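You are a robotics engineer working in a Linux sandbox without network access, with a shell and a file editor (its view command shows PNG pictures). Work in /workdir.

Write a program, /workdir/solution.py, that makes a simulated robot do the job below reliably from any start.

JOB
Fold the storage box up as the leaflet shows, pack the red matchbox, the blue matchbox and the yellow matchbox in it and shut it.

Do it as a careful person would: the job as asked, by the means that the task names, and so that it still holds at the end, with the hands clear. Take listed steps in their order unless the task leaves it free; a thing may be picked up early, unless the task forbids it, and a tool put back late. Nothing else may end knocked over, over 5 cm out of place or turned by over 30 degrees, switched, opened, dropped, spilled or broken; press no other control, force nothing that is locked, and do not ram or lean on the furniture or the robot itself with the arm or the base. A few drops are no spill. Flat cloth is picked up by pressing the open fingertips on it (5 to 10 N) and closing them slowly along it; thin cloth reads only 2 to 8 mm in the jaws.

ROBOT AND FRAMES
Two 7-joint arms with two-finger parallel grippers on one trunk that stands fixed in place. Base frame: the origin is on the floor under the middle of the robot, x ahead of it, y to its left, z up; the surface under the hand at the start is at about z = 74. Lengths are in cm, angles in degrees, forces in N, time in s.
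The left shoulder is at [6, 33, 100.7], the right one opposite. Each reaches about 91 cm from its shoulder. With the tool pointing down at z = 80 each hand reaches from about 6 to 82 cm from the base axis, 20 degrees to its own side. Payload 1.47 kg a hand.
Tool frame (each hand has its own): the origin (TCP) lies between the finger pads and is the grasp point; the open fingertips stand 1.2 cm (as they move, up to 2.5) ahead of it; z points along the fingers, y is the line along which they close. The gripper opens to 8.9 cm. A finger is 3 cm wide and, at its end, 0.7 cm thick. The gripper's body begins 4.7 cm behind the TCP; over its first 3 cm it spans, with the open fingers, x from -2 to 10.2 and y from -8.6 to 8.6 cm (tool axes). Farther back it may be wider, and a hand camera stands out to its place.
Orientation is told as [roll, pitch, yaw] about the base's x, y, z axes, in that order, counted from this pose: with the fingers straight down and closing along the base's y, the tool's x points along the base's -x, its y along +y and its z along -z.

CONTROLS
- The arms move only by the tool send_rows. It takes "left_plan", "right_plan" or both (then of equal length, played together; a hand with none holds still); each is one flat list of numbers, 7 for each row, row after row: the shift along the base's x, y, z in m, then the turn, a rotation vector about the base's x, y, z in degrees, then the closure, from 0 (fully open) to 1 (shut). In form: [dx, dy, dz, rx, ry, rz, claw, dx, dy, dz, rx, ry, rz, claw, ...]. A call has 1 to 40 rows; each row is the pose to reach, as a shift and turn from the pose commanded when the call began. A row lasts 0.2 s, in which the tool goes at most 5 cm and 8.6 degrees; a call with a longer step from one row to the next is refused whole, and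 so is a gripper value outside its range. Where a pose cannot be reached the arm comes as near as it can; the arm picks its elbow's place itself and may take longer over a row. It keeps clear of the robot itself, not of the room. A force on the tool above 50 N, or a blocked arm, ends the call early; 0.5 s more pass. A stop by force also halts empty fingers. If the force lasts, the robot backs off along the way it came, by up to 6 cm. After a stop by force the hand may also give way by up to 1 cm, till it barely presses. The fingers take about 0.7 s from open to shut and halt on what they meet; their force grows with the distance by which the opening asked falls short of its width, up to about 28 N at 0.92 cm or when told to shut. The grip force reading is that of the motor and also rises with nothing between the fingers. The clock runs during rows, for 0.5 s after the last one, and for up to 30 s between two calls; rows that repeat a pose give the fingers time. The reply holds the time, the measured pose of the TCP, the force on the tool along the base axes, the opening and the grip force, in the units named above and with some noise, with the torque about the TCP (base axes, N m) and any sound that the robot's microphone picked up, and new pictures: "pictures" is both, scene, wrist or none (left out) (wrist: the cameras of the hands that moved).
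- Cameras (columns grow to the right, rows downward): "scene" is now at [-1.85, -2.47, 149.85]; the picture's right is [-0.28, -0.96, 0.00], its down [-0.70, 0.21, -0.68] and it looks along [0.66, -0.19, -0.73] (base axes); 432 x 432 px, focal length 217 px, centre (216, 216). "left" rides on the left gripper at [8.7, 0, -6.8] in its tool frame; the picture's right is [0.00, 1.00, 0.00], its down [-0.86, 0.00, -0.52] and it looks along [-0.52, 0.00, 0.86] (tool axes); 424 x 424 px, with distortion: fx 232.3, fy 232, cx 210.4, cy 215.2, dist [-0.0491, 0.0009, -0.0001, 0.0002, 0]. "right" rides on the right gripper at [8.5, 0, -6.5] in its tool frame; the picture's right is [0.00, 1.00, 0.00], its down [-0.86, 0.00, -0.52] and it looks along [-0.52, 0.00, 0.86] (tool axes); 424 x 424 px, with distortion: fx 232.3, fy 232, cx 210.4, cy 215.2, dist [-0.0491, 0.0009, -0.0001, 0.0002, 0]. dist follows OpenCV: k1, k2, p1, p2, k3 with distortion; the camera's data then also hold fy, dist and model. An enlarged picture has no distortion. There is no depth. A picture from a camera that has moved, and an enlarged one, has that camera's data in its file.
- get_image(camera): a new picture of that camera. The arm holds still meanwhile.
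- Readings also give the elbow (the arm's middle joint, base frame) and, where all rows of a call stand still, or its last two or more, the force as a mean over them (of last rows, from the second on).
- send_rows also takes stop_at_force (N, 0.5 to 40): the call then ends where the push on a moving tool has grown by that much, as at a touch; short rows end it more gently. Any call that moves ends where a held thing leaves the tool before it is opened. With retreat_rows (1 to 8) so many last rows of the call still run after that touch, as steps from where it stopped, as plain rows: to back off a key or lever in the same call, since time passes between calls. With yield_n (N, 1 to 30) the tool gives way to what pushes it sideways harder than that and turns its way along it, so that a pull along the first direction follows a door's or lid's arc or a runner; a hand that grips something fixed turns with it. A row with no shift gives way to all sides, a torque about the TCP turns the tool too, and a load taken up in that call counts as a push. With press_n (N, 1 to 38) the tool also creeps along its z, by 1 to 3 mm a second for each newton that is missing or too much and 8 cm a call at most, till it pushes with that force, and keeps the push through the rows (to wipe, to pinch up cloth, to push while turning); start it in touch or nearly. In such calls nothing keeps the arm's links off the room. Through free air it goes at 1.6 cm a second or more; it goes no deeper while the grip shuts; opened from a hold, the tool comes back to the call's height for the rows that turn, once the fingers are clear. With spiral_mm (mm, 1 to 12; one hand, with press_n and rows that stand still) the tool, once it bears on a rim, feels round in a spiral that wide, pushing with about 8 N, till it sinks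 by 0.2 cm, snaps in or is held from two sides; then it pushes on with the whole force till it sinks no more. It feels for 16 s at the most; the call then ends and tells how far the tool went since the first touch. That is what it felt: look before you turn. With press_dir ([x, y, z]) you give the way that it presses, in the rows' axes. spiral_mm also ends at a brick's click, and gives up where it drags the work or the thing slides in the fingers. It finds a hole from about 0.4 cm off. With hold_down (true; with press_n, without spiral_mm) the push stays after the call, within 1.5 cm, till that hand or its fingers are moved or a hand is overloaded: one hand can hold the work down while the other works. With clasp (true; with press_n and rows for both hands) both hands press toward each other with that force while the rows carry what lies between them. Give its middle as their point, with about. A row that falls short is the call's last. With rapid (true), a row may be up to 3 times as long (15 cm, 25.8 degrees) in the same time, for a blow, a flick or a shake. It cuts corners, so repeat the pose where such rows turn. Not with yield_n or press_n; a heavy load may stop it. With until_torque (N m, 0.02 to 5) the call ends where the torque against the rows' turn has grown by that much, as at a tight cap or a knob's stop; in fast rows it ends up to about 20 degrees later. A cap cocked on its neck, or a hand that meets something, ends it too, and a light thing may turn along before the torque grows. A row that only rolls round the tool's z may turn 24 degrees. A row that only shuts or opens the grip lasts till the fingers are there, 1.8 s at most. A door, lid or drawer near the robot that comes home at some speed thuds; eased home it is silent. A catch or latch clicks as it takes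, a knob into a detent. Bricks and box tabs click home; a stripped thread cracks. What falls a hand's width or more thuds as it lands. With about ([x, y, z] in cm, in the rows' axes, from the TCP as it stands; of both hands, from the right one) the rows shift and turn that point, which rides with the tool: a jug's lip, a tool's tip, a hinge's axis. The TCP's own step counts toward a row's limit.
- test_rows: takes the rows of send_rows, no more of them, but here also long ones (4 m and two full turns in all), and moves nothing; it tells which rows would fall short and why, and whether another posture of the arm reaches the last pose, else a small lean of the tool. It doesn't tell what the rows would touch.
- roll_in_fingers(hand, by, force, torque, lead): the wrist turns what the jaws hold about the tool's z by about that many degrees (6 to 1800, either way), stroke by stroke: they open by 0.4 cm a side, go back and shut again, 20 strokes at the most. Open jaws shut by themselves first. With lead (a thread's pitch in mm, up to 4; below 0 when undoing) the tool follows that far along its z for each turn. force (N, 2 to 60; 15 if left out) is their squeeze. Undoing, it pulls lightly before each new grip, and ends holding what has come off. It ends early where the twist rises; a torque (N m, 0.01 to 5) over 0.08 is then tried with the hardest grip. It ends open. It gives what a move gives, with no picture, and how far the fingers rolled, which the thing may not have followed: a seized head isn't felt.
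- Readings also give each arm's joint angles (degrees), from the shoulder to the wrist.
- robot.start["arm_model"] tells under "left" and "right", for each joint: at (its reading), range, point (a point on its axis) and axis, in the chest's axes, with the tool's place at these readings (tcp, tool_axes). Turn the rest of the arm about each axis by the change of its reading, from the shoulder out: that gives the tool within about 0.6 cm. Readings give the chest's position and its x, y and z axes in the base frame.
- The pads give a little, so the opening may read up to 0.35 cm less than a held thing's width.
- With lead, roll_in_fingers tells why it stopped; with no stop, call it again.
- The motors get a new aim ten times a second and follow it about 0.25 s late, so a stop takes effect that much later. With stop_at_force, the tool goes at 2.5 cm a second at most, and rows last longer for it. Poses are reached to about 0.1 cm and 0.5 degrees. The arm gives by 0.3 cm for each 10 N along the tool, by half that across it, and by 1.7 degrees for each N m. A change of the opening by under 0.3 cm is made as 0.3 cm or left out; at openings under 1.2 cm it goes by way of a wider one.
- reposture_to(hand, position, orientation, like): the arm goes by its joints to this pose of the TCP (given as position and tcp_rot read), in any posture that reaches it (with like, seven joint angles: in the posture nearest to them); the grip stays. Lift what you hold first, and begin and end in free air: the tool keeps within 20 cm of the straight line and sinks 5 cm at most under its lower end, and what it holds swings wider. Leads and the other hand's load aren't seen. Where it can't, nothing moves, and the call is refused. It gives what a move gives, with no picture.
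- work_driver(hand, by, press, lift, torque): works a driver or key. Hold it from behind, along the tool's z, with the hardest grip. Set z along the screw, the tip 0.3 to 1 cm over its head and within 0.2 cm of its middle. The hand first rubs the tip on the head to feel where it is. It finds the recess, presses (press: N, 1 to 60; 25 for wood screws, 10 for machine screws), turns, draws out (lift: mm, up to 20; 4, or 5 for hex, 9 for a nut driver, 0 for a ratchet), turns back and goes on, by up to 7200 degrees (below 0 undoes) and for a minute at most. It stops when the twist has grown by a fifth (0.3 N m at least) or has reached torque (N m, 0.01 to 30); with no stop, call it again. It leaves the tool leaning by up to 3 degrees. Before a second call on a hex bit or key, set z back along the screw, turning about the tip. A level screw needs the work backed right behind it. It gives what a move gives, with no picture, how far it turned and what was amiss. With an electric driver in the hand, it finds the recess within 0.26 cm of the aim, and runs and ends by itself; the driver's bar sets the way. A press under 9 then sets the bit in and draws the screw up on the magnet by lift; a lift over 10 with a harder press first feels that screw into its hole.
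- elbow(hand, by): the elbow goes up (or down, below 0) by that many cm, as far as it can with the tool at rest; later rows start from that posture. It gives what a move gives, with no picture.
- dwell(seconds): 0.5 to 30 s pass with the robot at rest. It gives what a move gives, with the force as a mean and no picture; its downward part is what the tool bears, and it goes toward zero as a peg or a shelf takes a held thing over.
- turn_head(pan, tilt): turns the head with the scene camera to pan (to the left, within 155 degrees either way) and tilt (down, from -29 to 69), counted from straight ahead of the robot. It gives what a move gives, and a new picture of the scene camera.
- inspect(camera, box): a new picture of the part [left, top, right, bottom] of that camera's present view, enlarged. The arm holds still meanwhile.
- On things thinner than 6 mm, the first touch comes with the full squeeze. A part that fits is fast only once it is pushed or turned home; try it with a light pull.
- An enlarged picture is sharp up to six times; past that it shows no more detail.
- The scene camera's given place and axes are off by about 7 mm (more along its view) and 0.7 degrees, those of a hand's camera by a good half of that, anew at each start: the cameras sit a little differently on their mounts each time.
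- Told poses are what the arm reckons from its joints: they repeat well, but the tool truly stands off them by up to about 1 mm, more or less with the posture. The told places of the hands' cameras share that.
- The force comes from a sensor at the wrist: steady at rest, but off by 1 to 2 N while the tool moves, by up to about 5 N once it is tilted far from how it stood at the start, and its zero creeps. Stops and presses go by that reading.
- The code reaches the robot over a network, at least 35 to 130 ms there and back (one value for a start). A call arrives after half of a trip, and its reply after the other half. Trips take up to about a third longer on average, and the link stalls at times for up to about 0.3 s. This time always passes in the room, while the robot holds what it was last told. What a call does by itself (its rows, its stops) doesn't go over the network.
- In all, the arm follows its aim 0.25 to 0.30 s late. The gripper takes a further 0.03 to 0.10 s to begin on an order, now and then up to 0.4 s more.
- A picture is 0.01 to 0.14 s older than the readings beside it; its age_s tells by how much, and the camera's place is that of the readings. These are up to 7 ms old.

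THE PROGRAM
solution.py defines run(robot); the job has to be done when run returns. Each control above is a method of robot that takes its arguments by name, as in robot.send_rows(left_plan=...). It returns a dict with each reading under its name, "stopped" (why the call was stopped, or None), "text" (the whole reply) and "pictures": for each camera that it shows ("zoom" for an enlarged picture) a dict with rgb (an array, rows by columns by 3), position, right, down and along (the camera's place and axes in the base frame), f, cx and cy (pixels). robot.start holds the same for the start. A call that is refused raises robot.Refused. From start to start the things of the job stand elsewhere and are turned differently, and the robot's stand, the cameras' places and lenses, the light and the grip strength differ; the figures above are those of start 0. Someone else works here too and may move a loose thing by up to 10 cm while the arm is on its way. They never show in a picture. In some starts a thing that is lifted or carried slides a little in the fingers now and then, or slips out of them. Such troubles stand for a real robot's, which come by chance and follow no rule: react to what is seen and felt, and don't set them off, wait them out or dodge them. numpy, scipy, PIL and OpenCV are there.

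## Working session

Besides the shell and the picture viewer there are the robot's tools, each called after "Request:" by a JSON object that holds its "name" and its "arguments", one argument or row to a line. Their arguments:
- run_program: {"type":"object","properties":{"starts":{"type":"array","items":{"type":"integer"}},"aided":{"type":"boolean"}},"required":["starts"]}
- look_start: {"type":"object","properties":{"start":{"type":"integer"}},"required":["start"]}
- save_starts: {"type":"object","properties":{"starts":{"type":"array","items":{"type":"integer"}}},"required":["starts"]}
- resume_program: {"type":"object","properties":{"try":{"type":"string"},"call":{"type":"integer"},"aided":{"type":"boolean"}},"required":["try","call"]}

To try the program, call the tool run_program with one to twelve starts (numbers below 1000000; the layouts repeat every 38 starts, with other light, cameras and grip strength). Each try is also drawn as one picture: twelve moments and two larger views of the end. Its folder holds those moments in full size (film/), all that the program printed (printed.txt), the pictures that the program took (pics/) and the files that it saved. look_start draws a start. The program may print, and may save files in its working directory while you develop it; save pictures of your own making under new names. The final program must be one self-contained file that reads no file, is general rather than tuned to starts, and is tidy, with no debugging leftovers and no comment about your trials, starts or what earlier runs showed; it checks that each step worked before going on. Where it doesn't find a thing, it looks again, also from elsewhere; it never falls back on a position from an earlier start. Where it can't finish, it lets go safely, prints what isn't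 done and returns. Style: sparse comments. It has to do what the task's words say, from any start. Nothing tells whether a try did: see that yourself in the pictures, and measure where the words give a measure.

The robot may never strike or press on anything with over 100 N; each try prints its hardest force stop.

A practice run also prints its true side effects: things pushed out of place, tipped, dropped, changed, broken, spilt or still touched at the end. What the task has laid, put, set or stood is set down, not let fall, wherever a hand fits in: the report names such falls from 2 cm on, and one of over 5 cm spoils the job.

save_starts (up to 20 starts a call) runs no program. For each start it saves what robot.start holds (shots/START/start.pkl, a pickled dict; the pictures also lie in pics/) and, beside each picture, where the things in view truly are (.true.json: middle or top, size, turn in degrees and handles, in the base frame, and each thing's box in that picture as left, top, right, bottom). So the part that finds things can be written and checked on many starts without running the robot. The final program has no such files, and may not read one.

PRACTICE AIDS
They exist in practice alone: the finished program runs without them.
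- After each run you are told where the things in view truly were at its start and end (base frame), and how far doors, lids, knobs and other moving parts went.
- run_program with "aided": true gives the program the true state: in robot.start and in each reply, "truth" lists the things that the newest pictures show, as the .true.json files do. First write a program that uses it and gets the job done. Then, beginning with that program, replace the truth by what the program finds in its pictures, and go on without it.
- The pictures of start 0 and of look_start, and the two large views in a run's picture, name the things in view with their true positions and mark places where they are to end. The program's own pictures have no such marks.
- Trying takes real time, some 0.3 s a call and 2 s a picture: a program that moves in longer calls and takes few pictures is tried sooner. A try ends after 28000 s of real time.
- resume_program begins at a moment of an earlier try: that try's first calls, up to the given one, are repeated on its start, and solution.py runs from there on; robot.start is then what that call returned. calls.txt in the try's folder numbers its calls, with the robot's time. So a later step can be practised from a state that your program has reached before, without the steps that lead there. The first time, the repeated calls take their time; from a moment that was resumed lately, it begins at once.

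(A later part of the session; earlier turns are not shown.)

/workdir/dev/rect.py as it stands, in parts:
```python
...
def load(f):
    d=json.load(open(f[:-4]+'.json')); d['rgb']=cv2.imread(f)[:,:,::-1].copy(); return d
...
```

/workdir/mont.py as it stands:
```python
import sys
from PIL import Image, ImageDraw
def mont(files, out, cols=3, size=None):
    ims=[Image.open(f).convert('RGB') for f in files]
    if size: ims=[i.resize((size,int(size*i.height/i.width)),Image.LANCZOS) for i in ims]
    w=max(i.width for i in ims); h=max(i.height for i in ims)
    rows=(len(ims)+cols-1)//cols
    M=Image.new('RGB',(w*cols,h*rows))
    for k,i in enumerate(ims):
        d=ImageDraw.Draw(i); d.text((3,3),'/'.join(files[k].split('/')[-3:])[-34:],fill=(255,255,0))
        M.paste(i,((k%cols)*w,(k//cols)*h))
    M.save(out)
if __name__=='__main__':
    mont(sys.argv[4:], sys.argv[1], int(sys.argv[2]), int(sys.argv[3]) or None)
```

Request:
{"name": "run_program", "arguments": {
  "starts": [0],
  "aided": true
}}

```text
start 0: the program ran to its end; ended at 21 s after 18 calls; force stops 0; side effects: none; picture: runs/015_start0/film.png
truly, at the start (base frame, cm): storage box middle [48.3, -33.9, 74.1], turned -85.0 degrees; red matchbox middle [58.5, -11.3, 74.8], turned -7.0 degrees; storage box inside top [48.7, -33.9, 74.2], turned -85.0 degrees; blue matchbox middle [66.4, -51.8, 74.8], turned -1.0 degrees; yellow matchbox middle [74.0, -3.6, 74.8], turned -108.0 degrees; short paste brush middle [59.4, 1.5, 83.6], turned -90.0 degrees; yellow little drawer middle [51.0, 10.5, 79.2], turned 0.0 degrees; glue pot middle [58.5, 1.5, 77.3], turned -90.0 degrees; red little drawer middle [64.5, 10.0, 79.2], turned -86.0 degrees; storage box right wall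 top middle [49.5, -48.1, 74.1], turned to 0.0 degrees (shut 90.0, open 0.0); storage box right front ear middle [41.4, -45.2, 74.1], turned to -0.0 degrees (shut 90.0, open 0.0); storage box right inner wall middle [49.8, -51.0, 74.1], turned to 0.0 degrees (shut 90.0, open 0.0); storage box right outer wall middle [49.3, -45.2, 74.1], turned to -0.0 degrees (shut 90.0, open 0.0); storage box right back ear middle [57.1, -43.9, 74.1], turned to 0.0 degrees (shut 90.0, open 0.0); storage box front wall middle [40.3, -34.6, 74.1], turned to 0.0 degrees (shut 90.0, open 0.0); storage box left inner wall middle [46.9, -16.9, 74.1], turned to 0.0 degrees (shut 90.0, open 0.0)
truly, at the end (base frame, cm): storage box middle [48.3, -33.9, 74.1], turned -85.0 degrees; red matchbox middle [58.5, -11.3, 74.8], turned -7.0 degrees; storage box inside top [48.7, -33.9, 74.2], turned -85.0 degrees; blue matchbox middle [66.4, -51.8, 74.8], turned -1.0 degrees; yellow matchbox middle [74.0, -3.6, 74.8], turned -108.0 degrees; storage box back wall middle [56.3, -33.2, 74.1], turned to -0.0 degrees (shut 90.0, open 0.0); storage box left back ear middle [55.3, -22.6, 74.1], turned to 0.0 degrees (shut 90.0, open 0.0); storage box left outer wall middle [47.4, -22.7, 74.1], turned to -0.0 degrees (shut 90.0, open 0.0); storage box right back ear middle [57.1, -43.9, 74.1], turned to 0.0 degrees (shut 90.0, open 0.0); storage box lid middle [64.2, -32.6, 74.1], turned to -0.0 degrees (shut 90.0, open 0.0); storage box front wall middle [40.3, -34.6, 74.1], turned to 0.0 degrees (shut 90.0, open 0.0); storage box right outer wall middle [49.3, -45.2, 74.1], turned to -0.0 degrees (shut 90.0, open 0.0); storage box left wall top middle [47.1, -19.8, 74.1], turned to 0.0 degrees (shut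 90.0, open 0.0); storage box right wall top middle [49.5, -48.1, 74.1], turned to 0.0 degrees (shut 90.0, open 0.0); storage box left lid wing middle [63.6, -22.9, 74.1], turned to 0.0 degrees (shut 90.0, open 0.0); storage box left front ear middle [39.6, -24.0, 74.1], turned to -0.0 degrees (shut 90.0, open 0.0)
truly, parts that move: storage box right wall top turns from 90 (shut) to 0 (open) degrees: 0 at the start, 0 to 0 on the way, 0 at the end; storage box right front ear turns from 90 (shut) to 0 (open) degrees: -0 at the start, -0 to -0 on the way, -0 at the end; storage box right inner wall turns from 90 (shut) to 0 (open) degrees: 0 at the start, 0 to 0 on the way, 0 at the end; storage box right outer wall turns from 90 (shut) to 0 (open) degrees: -0 at the start, -0 to -0 on the way, -0 at the end; storage box right back ear turns from 90 (shut) to 0 (open) degrees: 0 at the start, 0 to 0 on the way, 0 at the end; storage box front wall turns from 90 (shut) to 0 (open) degrees: 0 at the start, 0 to 0 on the way, 0 at the end; storage box left inner wall turns from 90 (shut) to 0 (open) degrees: 0 at the start, 0 to 0 on the way, 0 at the end; storage box left back ear turns from 90 (shut) to 0 (open) degrees: 0 at the start, 0 to 0 on the way, 0 at the end
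 t 2.6 l p[ 44.99  25.   108.03] r[ 0.  0. -0.] F[-0.1  0.   0.1] w4.48 | r p[ 44.66 -49.03 106.91] r[0. 0. 0.] F[0.2 0.1 0. ] w8.88 
 t 4.2 l p[ 44.99  25.   108.02] r[ 0.  0. -0.] F[-0.2  0.   0. ] w2.16 | r p[ 44.66 -49.03 106.91] r[0. 0. 0.] F[0.3 0.2 0. ] w8.88 
 t 6.3 l p[ 44.99  25.   108.02] r[ 0.  0. -0.] F[-0.1  0.1  0.1] w6.69 | r p[ 44.66 -49.03 106.91] r[0. 0. 0.] F[0.2 0.2 0. ] w8.88 
  SHORT right 10.31 0.1 right hand out of reach, approached as far as the arm can: row 3 (row 3: joint 1 at its end (1 is at the shoulder); short by 2.9 cm and 0.0 degrees)
```

```bash
cd /workdir && ls && cat dev/lib.py && cat dev/rect.py && ls runs/015_start0 runs/015_start0/pics
```

```text
__pycache__
dev
mk.sh
mont.py
pics
runs
shots
solution.py
start0
tmp
import numpy as np, cv2, json, pickle
from scipy.spatial.transform import Rotation as Rot
np.set_printoptions(precision=2, suppress=True, linewidth=200)
R0 = np.diag([-1., 1., -1.])
def rot(axis, deg):
    a = np.array({'x': [1, 0, 0], 'y': [0, 1, 0], 'z': [0, 0, 1]}[axis] if isinstance(axis, str) else axis, float)
    return Rot.from_rotvec(a / np.linalg.norm(a) * np.radians(deg)).as_matrix()
def rpy(r, p, y): return Rot.from_euler('xyz', [r, p, y], degrees=True).as_matrix() @ R0
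def to_rpy(R): return Rot.from_matrix(R @ R0).as_euler('xyz', degrees=True)
def rv(R): return np.degrees(Rot.from_matrix(R).as_rotvec())
def V(*a): return np.array(a, float)

class Bot:
    def __init__(s, robot):
        s.robot = robot; s.last = robot.start; s.cmd = {}; s.truth = {}; s.n = 0
        s.note(robot.start)
        for h in ('left', 'right'):
            s.cmd[h] = [s.pos(h), s.ori(h), float(np.clip(1 - s.last[h + '_grip_width'] / 8.88, 0, 1))]
    def note(s, r):
        if 'left_position' in r: s.last = r
        for t in r.get('truth', []) or []: s.truth[t['name']] = t
        return r
    def pos(s, h): return np.array(s.last[h + '_position'], float)
    def ori(s, h): return rpy(*s.last[h + '_tcp_rot'])
    def force(s, h): return np.array(s.last[h + '_wrist_force'], float)
    def sync(s, h): s.cmd[h][0], s.cmd[h][1] = s.pos(h), s.ori(h)
    def move(s, paths, v=4.0, w=8.0, hold=0, **kw):
        """paths: hand -> list of (p, R, closure), same length for both"""
        hands = list(paths); n = max(len(p) for p in paths.values())
        cur = {h: list(s.cmd[h]) for h in hands}; rows = {h: [] for h in hands}
        for k in range(n):
            tg = {}
            for h in hands:
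                t = paths[h][min(k, len(paths[h]) - 1)]
                tg[h] = [cur[h][i] if i >= len(t) or t[i] is None else t[i] for i in range(3)]
            m = max(1, *[int(np.ceil(max(np.linalg.norm(tg[h][0] - cur[h][0]) / v, np.linalg.norm(rv(tg[h][1] @ cur[h][1].T)) / w, abs(tg[h][2]-cur[h][2])/0.3) - 1e-6)) for h in hands])
            for h in hands:
                d = rv(tg[h][1] @ cur[h][1].T)
                for j in range(1, m + 1):
                    f = j / m
                    rows[h].append((cur[h][0] + f * (tg[h][0] - cur[h][0]), Rot.from_rotvec(np.radians(d * f)).as_matrix() @ cur[h][1], cur[h][2] + f * (tg[h][2] - cur[h][2])))
                cur[h] = tg[h]
        for h in hands: rows[h] += [rows[h][-1]] * hold
        N = len(rows[hands[0]])
        for a in range(0, N, 40):
            args = {}
            for h in hands:
                p0, Q, _ = s.cmd[h]
                args[h + '_plan'] = [float(x) for p, R, c in rows[h][a:a + 40] for x in (*((p - p0) / 100), *rv(R @ Q.T), min(1, max(0, c)))]
            r = s.note(s.robot.send_rows(**args, **kw)); s.n += 1
            for h in hands:
                s.cmd[h] = list(rows[h][a:a + 40][-1])
                e = np.linalg.norm(s.cmd[h][0] - s.pos(h)); ea = np.linalg.norm(rv(s.cmd[h][1] @ s.ori(h).T))
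                if r['stopped'] or 'press_n' in kw or 'yield_n' in kw: s.sync(h)
                elif e > 0.5 or ea > 2: print('  SHORT', h, round(e, 2), round(ea, 1), extra(r)); ('out of reach' in r['text']) and s.sync(h)
            if r['stopped']: break
        return r
    def go(s, h, p=None, R=None, c=None, **kw): return s.move({h: [(None if p is None else np.array(p, float), R, c)]}, **kw)
    def show(s, tag=''):
        r = s.last
        print(tag, 't', r['t'], ' | '.join('%s p%s r%s F%s w%.2f' % (h[0], s.pos(h), V(*r[h + '_tcp_rot']).round(0), s.force(h), r[h + '_grip_width']) for h in ('left', 'right')), extra(r))
    def angles(s, r):
        return ' '.join(sorted('%s=%.0f' % (''.join(w[0] for w in t['name'][12:].split()).upper(), t['now']) for t in r.get('truth', []) if 'now' in t and t['name'].startswith('storage box') and abs(t['now']) > 0.5))
    def frame(s):
        b = s.truth['storage box']; R = rot('z', b['yaw']); c = V(*b['centre']); c[2] = 74.0
        return c, R
KNOWN = ('t:', 'left_', 'right_', 'chest', 'head pan')
def extra(r): return " ".join(l.replace("the force on the tool changed by as much as was asked; the commanded pose now lies on the row's line, as far along as the tool got", "touch") for l in r["text"].split("\n") if not l.startswith(KNOWN) and "joints allow" not in l)[:300]
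def tool(zdir, xdir):
    z = V(*zdir); z /= np.linalg.norm(z); x = V(*xdir); x = x - z * (z @ x); x /= np.linalg.norm(x)
    return np.array([x, np.cross(z, x), z]).T
def tcp(tip, R, off=(0, 0, 2.5)): return V(*tip) - R @ V(*off)
def snap(b, c=None, half=45):
    pic = dict(position=V(-1.85, -2.47, 149.85), right=V(-0.2831, -0.9591, 0.0), down=V(-0.7001, 0.2067, -0.6835), along=V(0.6555, -0.1935, -0.73), f=217.3, cx=216, cy=216)
    c = b.frame()[0] + V(2, 0, 3) if c is None else c
    d = c - pic['position']; z = d @ pic['along']
    u, v = pic['cx'] + pic['f'] * (d @ pic['right']) / z, pic['cy'] + pic['f'] * (d @ pic['down']) / z
    r = b.note(b.robot.inspect(camera='scene', box=[int(u - half), int(v - half), int(u - half) + 2 * half, int(v - half) + 2 * half]))
    return r
def state(b, tag=''):
    t = b.truth['storage box']
    print(tag, 'BOX', t['centre'], t['yaw'], t['tilt'], b.angles(b.last))

def rep(b, h, tag=''):
    t = b.truth['storage box']
    print('%s %s p%s F%s w%.2f | %s %s %s | %s %s' % (tag, h[0], b.pos(h), b.force(h), b.last[h + '_grip_width'], t['centre'], t['yaw'], t['tilt'], b.angles(b.last), extra(b.last)))
def drag(b, h, goal, yaw=-90, F=4):
    for k in range(8):
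        c, B = b.frame(); d = V(goal[0] - c[0], goal[1] - c[1], 0); da = yaw - b.truth['storage box']['yaw']
        if np.linalg.norm(d) < 0.35 and abs(da) < 1.5: break
        d = d * min(1, 6 / np.linalg.norm(d))
        R = rpy(0, 0, 0); p = c + B @ V(0, 3, 0) - d * 0.5
        b.go(h, p + V(0, 0, 2.2), R, 0)
        b.go(h, p + V(0, 0, 0), v=0.3, stop_at_force=1.5)
        b.go(h, press_n=F, hold=2)
        b.go(h, b.pos(h) + 2.1 * d, rot('z', 1.3 * da) @ R, v=0.8, w=2, press_n=F)
        b.go(h, b.pos(h) + V(0, 0, 1.5)); rep(b, h, 'drag')
import numpy as np, cv2, json
def load(f):
    d=json.load(open(f[:-4]+'.json')); d['rgb']=cv2.imread(f)[:,:,::-1].copy(); return d
def project(pic,P):
    d=P-np.array(pic['position']); z=d@np.array(pic['along'])
    x=d@np.array(pic['right'])/z; y=d@np.array(pic['down'])/z
    if 'dist' in pic:
        k1,k2,p1,p2,k3=pic['dist']; r=x*x+y*y; s=1+k1*r+k2*r*r+k3*r**3
        x,y=x*s+2*p1*x*y+p2*(r+2*x*x),y*s+p1*(r+2*y*y)+2*p2*x*y
    return np.stack([pic['cx']+pic['f']*x,pic['cy']+pic.get('fy',pic['f'])*y],-1)
def rect(pic,c,yaw,xr,yr,s,z=74.15):
    a=np.radians(yaw); X,Y=np.meshgrid(np.arange(xr[0],xr[1],1/s),np.arange(yr[1],yr[0],-1/s))
    P=np.stack([c[0]+X*np.cos(a)-Y*np.sin(a),c[1]+X*np.sin(a)+Y*np.cos(a),X*0+z],-1)
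    uv=project(pic,P).astype(np.float32)-0.5
    return cv2.remap(pic['rgb'],uv[...,0],uv[...,1],cv2.INTER_CUBIC)
runs/015_start0:
calls.txt
film
film.png
pics
printed.txt
solution.py

runs/015_start0/pics:
000_left.json
000_left.png
000_right.json
000_right.png
000_scene.json
000_scene.png
006_right.json
006_right.png
007_zoom.json
007_zoom.png
010_right.json
010_right.png
011_zoom.json
011_zoom.png
013_right.json
013_right.png
014_zoom.json
014_zoom.png
017_right.json
017_right.png
018_zoom.json
018_zoom.png
020_right.json
020_right.png
021_zoom.json
021_zoom.png
```

View /workdir/start0/pics/000_scene.png

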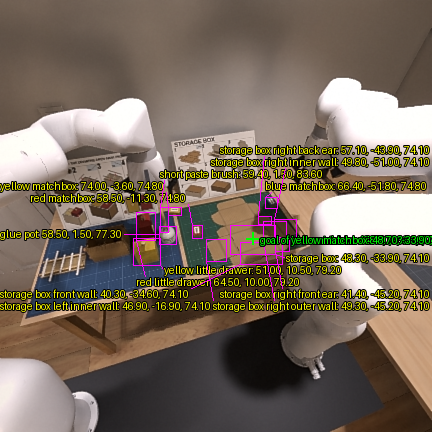

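```bash
cd /workdir && python mont.py tmp/m.png 3 424 runs/015_start0/pics/0{06,10,13,17,20}_right.png && cat runs/015_start0/printed.txt | tail -20; cat runs/015_start0/pics/006_right.json; cat runs/015_start0/pics/007_zoom.json; cat solution.py | tail -25
```

```text
 t 2.6 l p[ 44.99  25.   108.03] r[ 0.  0. -0.] F[-0.1  0.   0.1] w4.48 | r p[ 44.66 -49.03 106.91] r[0. 0. 0.] F[0.2 0.1 0. ] w8.88 
 t 4.2 l p[ 44.99  25.   108.02] r[ 0.  0. -0.] F[-0.2  0.   0. ] w2.16 | r p[ 44.66 -49.03 106.91] r[0. 0. 0.] F[0.3 0.2 0. ] w8.88 
 t 6.3 l p[ 44.99  25.   108.02] r[ 0.  0. -0.] F[-0.1  0.1  0.1] w6.69 | r p[ 44.66 -49.03 106.91] r[0. 0. 0.] F[0.2 0.2 0. ] w8.88 
  SHORT right 10.31 0.1 right hand out of reach, approached as far as the arm can: row 3 (row 3: joint 1 at its end (1 is at the shoulder); short by 2.9 cm and 0.0 degrees)
{"position": [49.45, -24.77, 103.9], "right": [-0.0019, 1.0, -0.0013], "down": [1.0, 0.0019, 0.0045], "along": [0.0045, -0.0013, -1.0], "f": 232.3, "cx": 210.4, "cy": 215.2, "fy": 232.0, "dist": [-0.0491, 0.0009, -0.0001, 0.0002, 0], "model": "radial", "age_s": 0.109}{"position": [49.45, -24.77, 103.9], "right": [-0.0018, 1.0, -0.0012], "down": [1.0, 0.0018, 0.0046], "along": [0.0046, -0.0012, -1.0], "f": 482.4, "cx": 208.5, "cy": 218.8, "age_s": 0.103}def rep(b, h, tag=''):
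    t = b.truth['storage box']
    print('%s %s p%s F%s w%.2f | %s %s %s | %s %s' % (tag, h[0], b.pos(h), b.force(h), b.last[h + '_grip_width'], t['centre'], t['yaw'], t['tilt'], b.angles(b.last), extra(b.last)))
def drag(b, h, goal, yaw=-90, F=4):
    for k in range(8):
        c, B = b.frame(); d = V(goal[0] - c[0], goal[1] - c[1], 0); da = yaw - b.truth['storage box']['yaw']
        if np.linalg.norm(d) < 0.35 and abs(da) < 1.5: break
        d = d * min(1, 6 / np.linalg.norm(d))
        R = rpy(0, 0, 0); p = c + B @ V(0, 3, 0) - d * 0.5
        b.go(h, p + V(0, 0, 2.2), R, 0)
        b.go(h, p + V(0, 0, 0), v=0.3, stop_at_force=1.5)
        b.go(h, press_n=F, hold=2)
        b.go(h, b.pos(h) + 2.1 * d, rot('z', 1.3 * da) @ R, v=0.8, w=2, press_n=F)
        b.go(h, b.pos(h) + V(0, 0, 1.5)); rep(b, h, 'drag')
def run(robot):
    b = Bot(robot); c, B = b.frame()
    b.go('left', [45, 25, 108], c=0.5, hold=3); b.show()
    b.go('left', c=0.75, hold=3); b.show()
    b.go('left', c=0.25, hold=3); b.show()
    for X, Y, yaw in ((-9, 2, 0), (9, 2, 0), (0, 18, 0), (0, 6, 90), (0, 8, 180)):
        R = rot('z', yaw) @ rpy(0, 31.1, 0)
        cam = c + B @ V(X, Y, 30)
        b.go('right', cam - R @ V(8.5, 0, -6.5), R, hold=2)
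        robot.get_image(camera='right')
        robot.inspect(camera='right', box=[112, 112, 312, 312])
```

View /workdir/tmp/m.png

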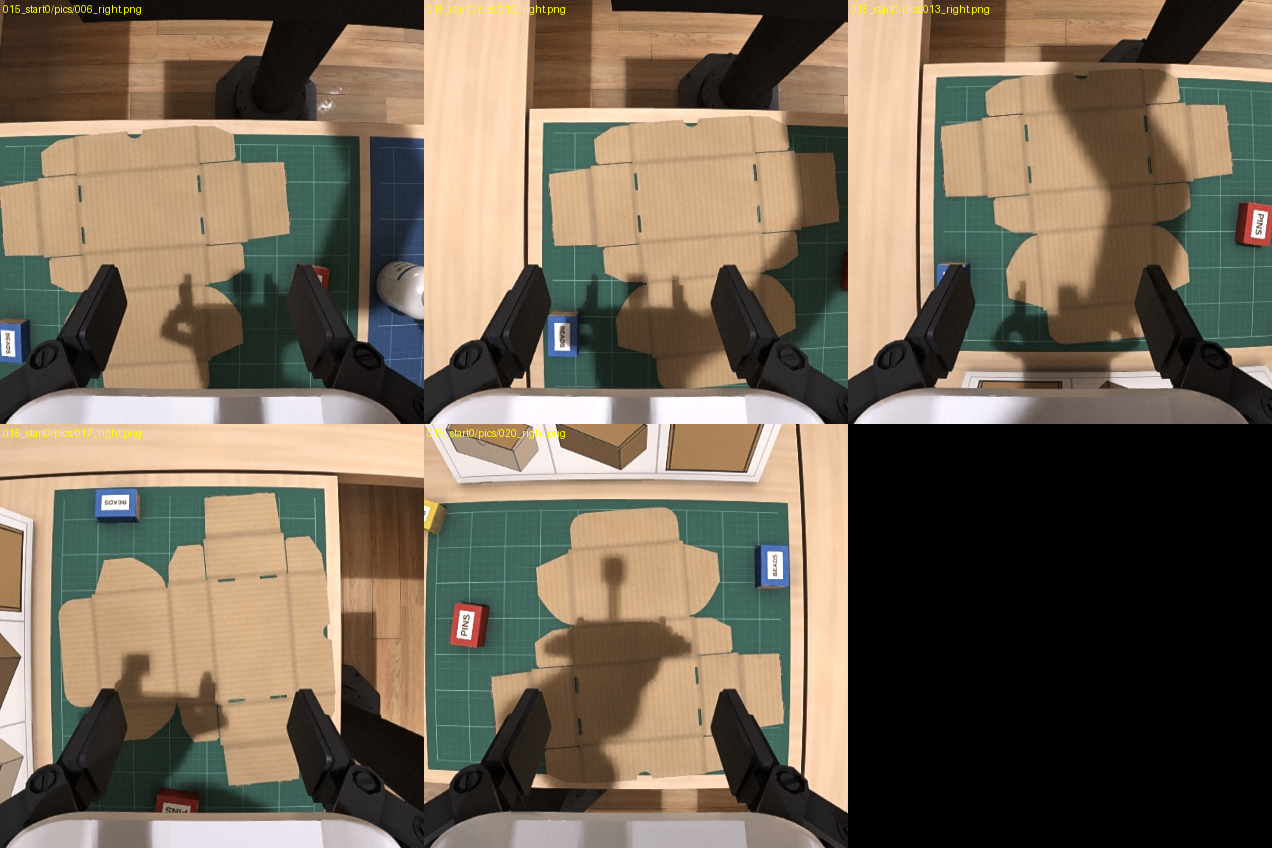

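```bash
cd /workdir && python - <<'E'
import json,glob
for s in range(20):
    T={}
    for c in ('scene','left','right'):
        for t in json.load(open(f'shots/{s}/pics/000_{c}.true.json'))['things']: T[t['name']]=t
    b=T.get('storage box'); 
    print(s, b and (b['centre'],b['yaw'],b.get('size')), [(n[0],T[n]['centre'][:2],T[n].get('size'),T[n]['yaw']) for n in ('red matchbox','blue matchbox','yellow matchbox') if n in T])
E
python - <<'E'
import json
T={}
for c in ('scene','left','right'):
    for t in json.load(open(f'/workdir/shots/0/pics/000_{c}.true.json'))['things']: T[t['name']]=t
for t in T.values(): print(t)
E
ls tmp pics runs/003_start0/pics runs/002_start0/pics
```

```text
0 ([48.3, -33.9, 74.1], -85.0, [17.1, 10.7, 0.2]) [('r', [58.5, -11.3], [5.4, 3.8, 1.7], -7.0), ('b', [66.4, -51.8], [5.4, 3.8, 1.7], -1.0), ('y', [74.0, -3.6], [5.4, 3.8, 1.7], -108.0)]
1 ([57.8, -24.7, 74.1], -113.0, [17.1, 10.7, 0.2]) [('r', [81.3, -13.4], [5.4, 3.8, 1.7], -51.0), ('b', [67.2, -47.6], [5.4, 3.8, 1.7], -4.0), ('y', [79.4, 2.0], [5.4, 3.8, 1.7], -124.0)]
2 ([54.4, -22.5, 74.1], -87.0, [17.1, 10.7, 0.2]) [('r', [72.3, 5.3], [5.4, 3.8, 1.7], -30.0), ('b', [68.7, -40.1], [5.4, 3.8, 1.7], -161.0), ('y', [73.9, -5.0], [5.4, 3.8, 1.7], -31.0)]
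3 ([42.8, -18.4, 74.1], -124.0, [17.1, 10.7, 0.2]) [('r', [69.7, 1.2], [5.4, 3.8, 1.7], -34.0), ('b', [60.9, -47.0], [5.4, 3.8, 1.7], 7.0), ('y', [62.0, -0.1], [5.4, 3.8, 1.7], 114.0)]
4 ([63.0, -24.2, 74.1], -58.0, [17.1, 10.7, 0.2]) [('r', [78.1, -0.3], [5.4, 3.8, 1.7], 7.0), ('b', [66.3, -48.7], [5.4, 3.8, 1.7], 126.0), ('y', [83.6, -7.4], [5.4, 3.8, 1.7], -58.0)]
5 ([60.3, -25.3, 74.1], -76.0, [17.1, 10.7, 0.2]) [('r', [70.0, -3.0], [5.4, 3.8, 1.7], 65.0), ('b', [80.9, -42.2], [5.4, 3.8, 1.7], 77.0), ('y', [76.6, 4.8], [5.4, 3.8, 1.7], -146.0)]
6 ([51.4, -25.6, 74.1], -118.0, [17.1, 10.7, 0.2]) [('r', [49.8, -3.8], [5.4, 3.8, 1.7], -103.0), ('b', [66.1, -47.9], [5.4, 3.8, 1.7], -98.0), ('y', [65.4, -2.7], [5.4, 3.8, 1.7], -151.0)]
7 ([56.7, -29.9, 74.1], -109.0, [17.1, 10.7, 0.2]) [('r', [70.3, -6.8], [5.4, 3.8, 1.7], -3.0), ('b', [62.5, -48.7], [5.4, 3.8, 1.7], -129.0), ('y', [77.1, 2.8], [5.4, 3.8, 1.7], 45.0)]
8 ([41.8, -28.1, 74.1], -97.0, [17.1, 10.7, 0.2]) [('r', [52.6, -4.8], [5.4, 3.8, 1.7], -145.0), ('b', [61.4, -42.6], [5.4, 3.8, 1.7], -24.0), ('y', [56.2, 6.1], [5.4, 3.8, 1.7], 66.0)]
9 ([53.9, -32.8, 74.1], -82.0, [17.1, 10.7, 0.2]) [('r', [63.3, -12.8], [5.4, 3.8, 1.7], -19.0), ('b', [69.8, -46.4], [5.4, 3.8, 1.7], 159.0), ('y', [73.7, -6.8], [5.4, 3.8, 1.7], -81.0)]
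10 ([50.8, -26.6, 74.1], -113.0, [17.1, 10.7, 0.2]) [('r', [67.0, -3.8], [5.4, 3.8, 1.7], -176.0), ('b', [70.0, -40.6], [5.4, 3.8, 1.7], 6.0), ('y', [70.1, 6.7], [5.4, 3.8, 1.7], 55.0)]
11 ([52.6, -29.1, 74.1], -83.0, [17.1, 10.7, 0.2]) [('r', [71.1, -8.3], [5.4, 3.8, 1.7], 139.0), ('b', [70.5, -45.6], [5.4, 3.8, 1.7], -31.0), ('y', [81.2, 2.9], [5.4, 3.8, 1.7], 9.0)]
12 ([61.6, -31.0, 74.1], -59.0, [17.1, 10.7, 0.2]) [('r', [83.1, 0.9], [5.4, 3.8, 1.7], -63.0), ('b', [81.0, -47.5], [5.4, 3.8, 1.7], -180.0), ('y', [62.0, -1.3], [5.4, 3.8, 1.7], 162.0)]
13 ([56.4, -29.2, 74.1], -58.0, [17.1, 10.7, 0.2]) [('r', [80.8, 2.8], [5.4, 3.8, 1.7], 122.0), ('b', [65.4, -46.6], [5.4, 3.8, 1.7], -114.0), ('y', [63.3, -1.7], [5.4, 3.8, 1.7], -173.0)]
14 ([38.8, -14.5, 74.1], -90.0, [17.1, 10.7, 0.2]) [('r', [70.5, 2.7], [5.4, 3.8, 1.7], -21.0), ('b', [54.1, -37.8], [5.4, 3.8, 1.7], -96.0), ('y', [56.5, -4.2], [5.4, 3.8, 1.7], 159.0)]
15 ([32.5, -21.2, 74.1], -96.0, [17.1, 10.7, 0.2]) [('r', [55.6, -9.5], [5.4, 3.8, 1.7], -41.0), ('b', [41.8, -44.5], [5.4, 3.8, 1.7], 148.0), ('y', [52.9, -0.7], [5.4, 3.8, 1.7], -157.0)]
16 ([54.5, -29.5, 74.1], -71.0, [17.1, 10.7, 0.2]) [('r', [71.3, -9.4], [5.4, 3.8, 1.7], -105.0), ('b', [76.7, -43.2], [5.4, 3.8, 1.7], 99.0), ('y', [71.4, -0.6], [5.4, 3.8, 1.7], -178.0)]
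17 ([51.3, -27.1, 74.1], -94.0, [17.1, 10.7, 0.2]) [('r', [65.9, -8.2], [5.4, 3.8, 1.7], 27.0), ('b', [73.3, -48.7], [5.4, 3.8, 1.7], 26.0), ('y', [73.6, -10.4], [5.4, 3.8, 1.7], -79.0)]
18 ([48.8, -35.5, 74.1], -51.0, [17.1, 10.7, 0.2]) [('r', [59.7, -11.9], [5.4, 3.8, 1.7], 52.0), ('b', [64.7, -58.2], [5.4, 3.8, 1.7], -95.0), ('y', [66.4, -4.7], [5.4, 3.8, 1.7], -8.0)]
19 ([51.3, -32.8, 74.1], -65.0, [17.1, 10.7, 0.2]) [('r', [55.1, -9.1], [5.4, 3.8, 1.7], 20.0), ('b', [71.5, -51.5], [5.4, 3.8, 1.7], 136.0), ('y', [68.5, -8.4], [5.4, 3.8, 1.7], 147.0)]
{'name': 'storage box', 'centre': [48.3, -33.9, 74.1], 'size': [17.1, 10.7, 0.2], 'yaw': -85.0, 'tilt': 0, 'foot_top_z': [74.0, 74.2], 'box': [245, 127, 348, 194]}
{'name': 'red matchbox', 'centre': [58.5, -11.3, 74.8], 'size': [5.4, 3.8, 1.7], 'yaw': -7.0, 'tilt': 0, 'foot_top_z': [74.0, 75.7], 'box': [377, 199, 412, 228]}
{'name': 'storage box inside', 'top': [48.7, -33.9, 74.2], 'size': [13.2, 8.1], 'yaw': -85.0}
{'name': 'blue matchbox', 'centre': [66.4, -51.8, 74.8], 'size': [5.4, 3.8, 1.7], 'yaw': -1.0, 'tilt': 0, 'foot_top_z': [74.0, 75.7], 'box': [186, 233, 205, 258]}
{'name': 'yellow matchbox', 'centre': [74.0, -3.6, 74.8], 'size': [5.4, 3.8, 1.7], 'yaw': -108.0, 'tilt': 0, 'foot_top_z': [74.0, 75.7], 'box': [382, 259, 413, 280]}
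{'name': 'short paste brush', 'centre': [59.4, 1.5, 83.6], 'size': [1.3, 1.3, 16.8], 'yaw': -90.0, 'tilt': 6, 'foot_top_z': [75.1, 92.0]}
{'name': 'yellow little drawer', 'centre': [51.0, 10.5, 79.2], 'size': [5.5, 7.9, 10.3], 'yaw': 0.0, 'tilt': 0, 'foot_top_z': [74.0, 84.3]}
{'name': 'glue pot', 'centre': [58.5, 1.5, 77.3], 'size': [6.4, 6.4, 6.6], 'yaw': -90.0, 'tilt': 0, 'foot_top_z': [74.0, 80.6], 'box': [432, 208, 438, 226]}
{'name': 'red little drawer', 'centre': [64.5, 10.0, 79.2], 'size': [5.5, 7.9, 10.3], 'yaw': -86.0, 'tilt': 0, 'foot_top_z': [74.0, 84.3]}
{'name': 'storage box right wall top', 'centre': [49.5, -48.1, 74.1], 'moves': 'turns', 'axis': [-1.0, -0.08, 0.0], 'pivot': [49.5, -47.9, 74.1], 'now': 0.0, 'shut_open': [90.0, 0.0], 'box': [210, 140, 217, 194]}
{'name': 'storage box right front ear', 'centre': [41.4, -45.2, 74.1], 'handles': [[41.9, -47.0, 74.1]], 'moves': 'turns', 'axis': [-1.0, -0.08, 0.0], 'pivot': [40.9, -42.9, 74.1], 'now': -0.0, 'shut_open': [90.0, 0.0], 'box': [216, 102, 246, 137]}
{'name': 'storage box right inner wall', 'centre': [49.8, -51.0, 74.1], 'handles': [[49.9, -52.9, 74.1]], 'moves': 'turns', 'axis': [-1.0, -0.08, 0.0], 'pivot': [49.5, -48.3, 74.1], 'now': 0.0, 'shut_open': [90.0, 0.0], 'box': [180, 140, 215, 195]}
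{'name': 'storage box right outer wall', 'centre': [49.3, -45.2, 74.1], 'moves': 'turns', 'axis': [-1.0, -0.08, 0.0], 'pivot': [49.0, -42.5, 74.1], 'now': -0.0, 'shut_open': [90.0, 0.0], 'box': [212, 135, 246, 196]}
{'name': 'storage box right back ear', 'centre': [57.1, -43.9, 74.1], 'handles': [[56.8, -45.7, 74.1]], 'moves': 'turns', 'axis': [-1.0, -0.08, 0.0], 'pivot': [57.1, -41.6, 74.1], 'now': 0.0, 'shut_open': [90.0, 0.0], 'box': [221, 194, 247, 217]}
{'name': 'storage box front wall', 'centre': [40.3, -34.6, 74.1], 'moves': 'turns', 'axis': [-0.08, 1.0, 0.0], 'pivot': [43.0, -34.4, 74.1], 'now': 0.0, 'shut_open': [90.0, 0.0], 'box': [245, 92, 353, 137]}
{'name': 'storage box left inner wall', 'centre': [46.9, -16.9, 74.1], 'handles': [[46.7, -15.0, 74.1]], 'moves': 'turns', 'axis': [1.0, 0.08, 0.0], 'pivot': [47.1, -19.5, 74.1], 'now': 0.0, 'shut_open': [90.0, 0.0], 'box': [365, 127, 411, 185]}
pics:

runs/002_start0/pics:
000_left.json
000_left.png
000_right.json
000_right.png
000_scene.json
000_scene.png
001_zoom.json
001_zoom.png
002_zoom.json
002_zoom.png
003_zoom.json
003_zoom.png
004_zoom.json
004_zoom.png
005_zoom.json
005_zoom.png
006_zoom.json
006_zoom.png
007_zoom.json
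007_zoom.png

runs/003_start0/pics:
000_left.json
000_left.png
000_right.json
000_right.png
000_scene.json
000_scene.png
004_right.json
004_right.png
005_zoom.json
005_zoom.png
006_zoom.json
006_zoom.png
007_zoom.json
007_zoom.png
008_zoom.json
008_zoom.png
010_right.json
010_right.png
011_zoom.json
011_zoom.png
014_right.json
014_right.png
016_right.json
016_right.png
017_left.json
017_left.png
020_right.json
020_right.png
021_scene.json
021_scene.png

tmp:
m.png
m2.png
r.png
```

```bash
cd /workdir && python mont.py tmp/m.png 4 400 runs/002_start0/pics/00[1-7]_zoom.png
```

```text
(no output)
```

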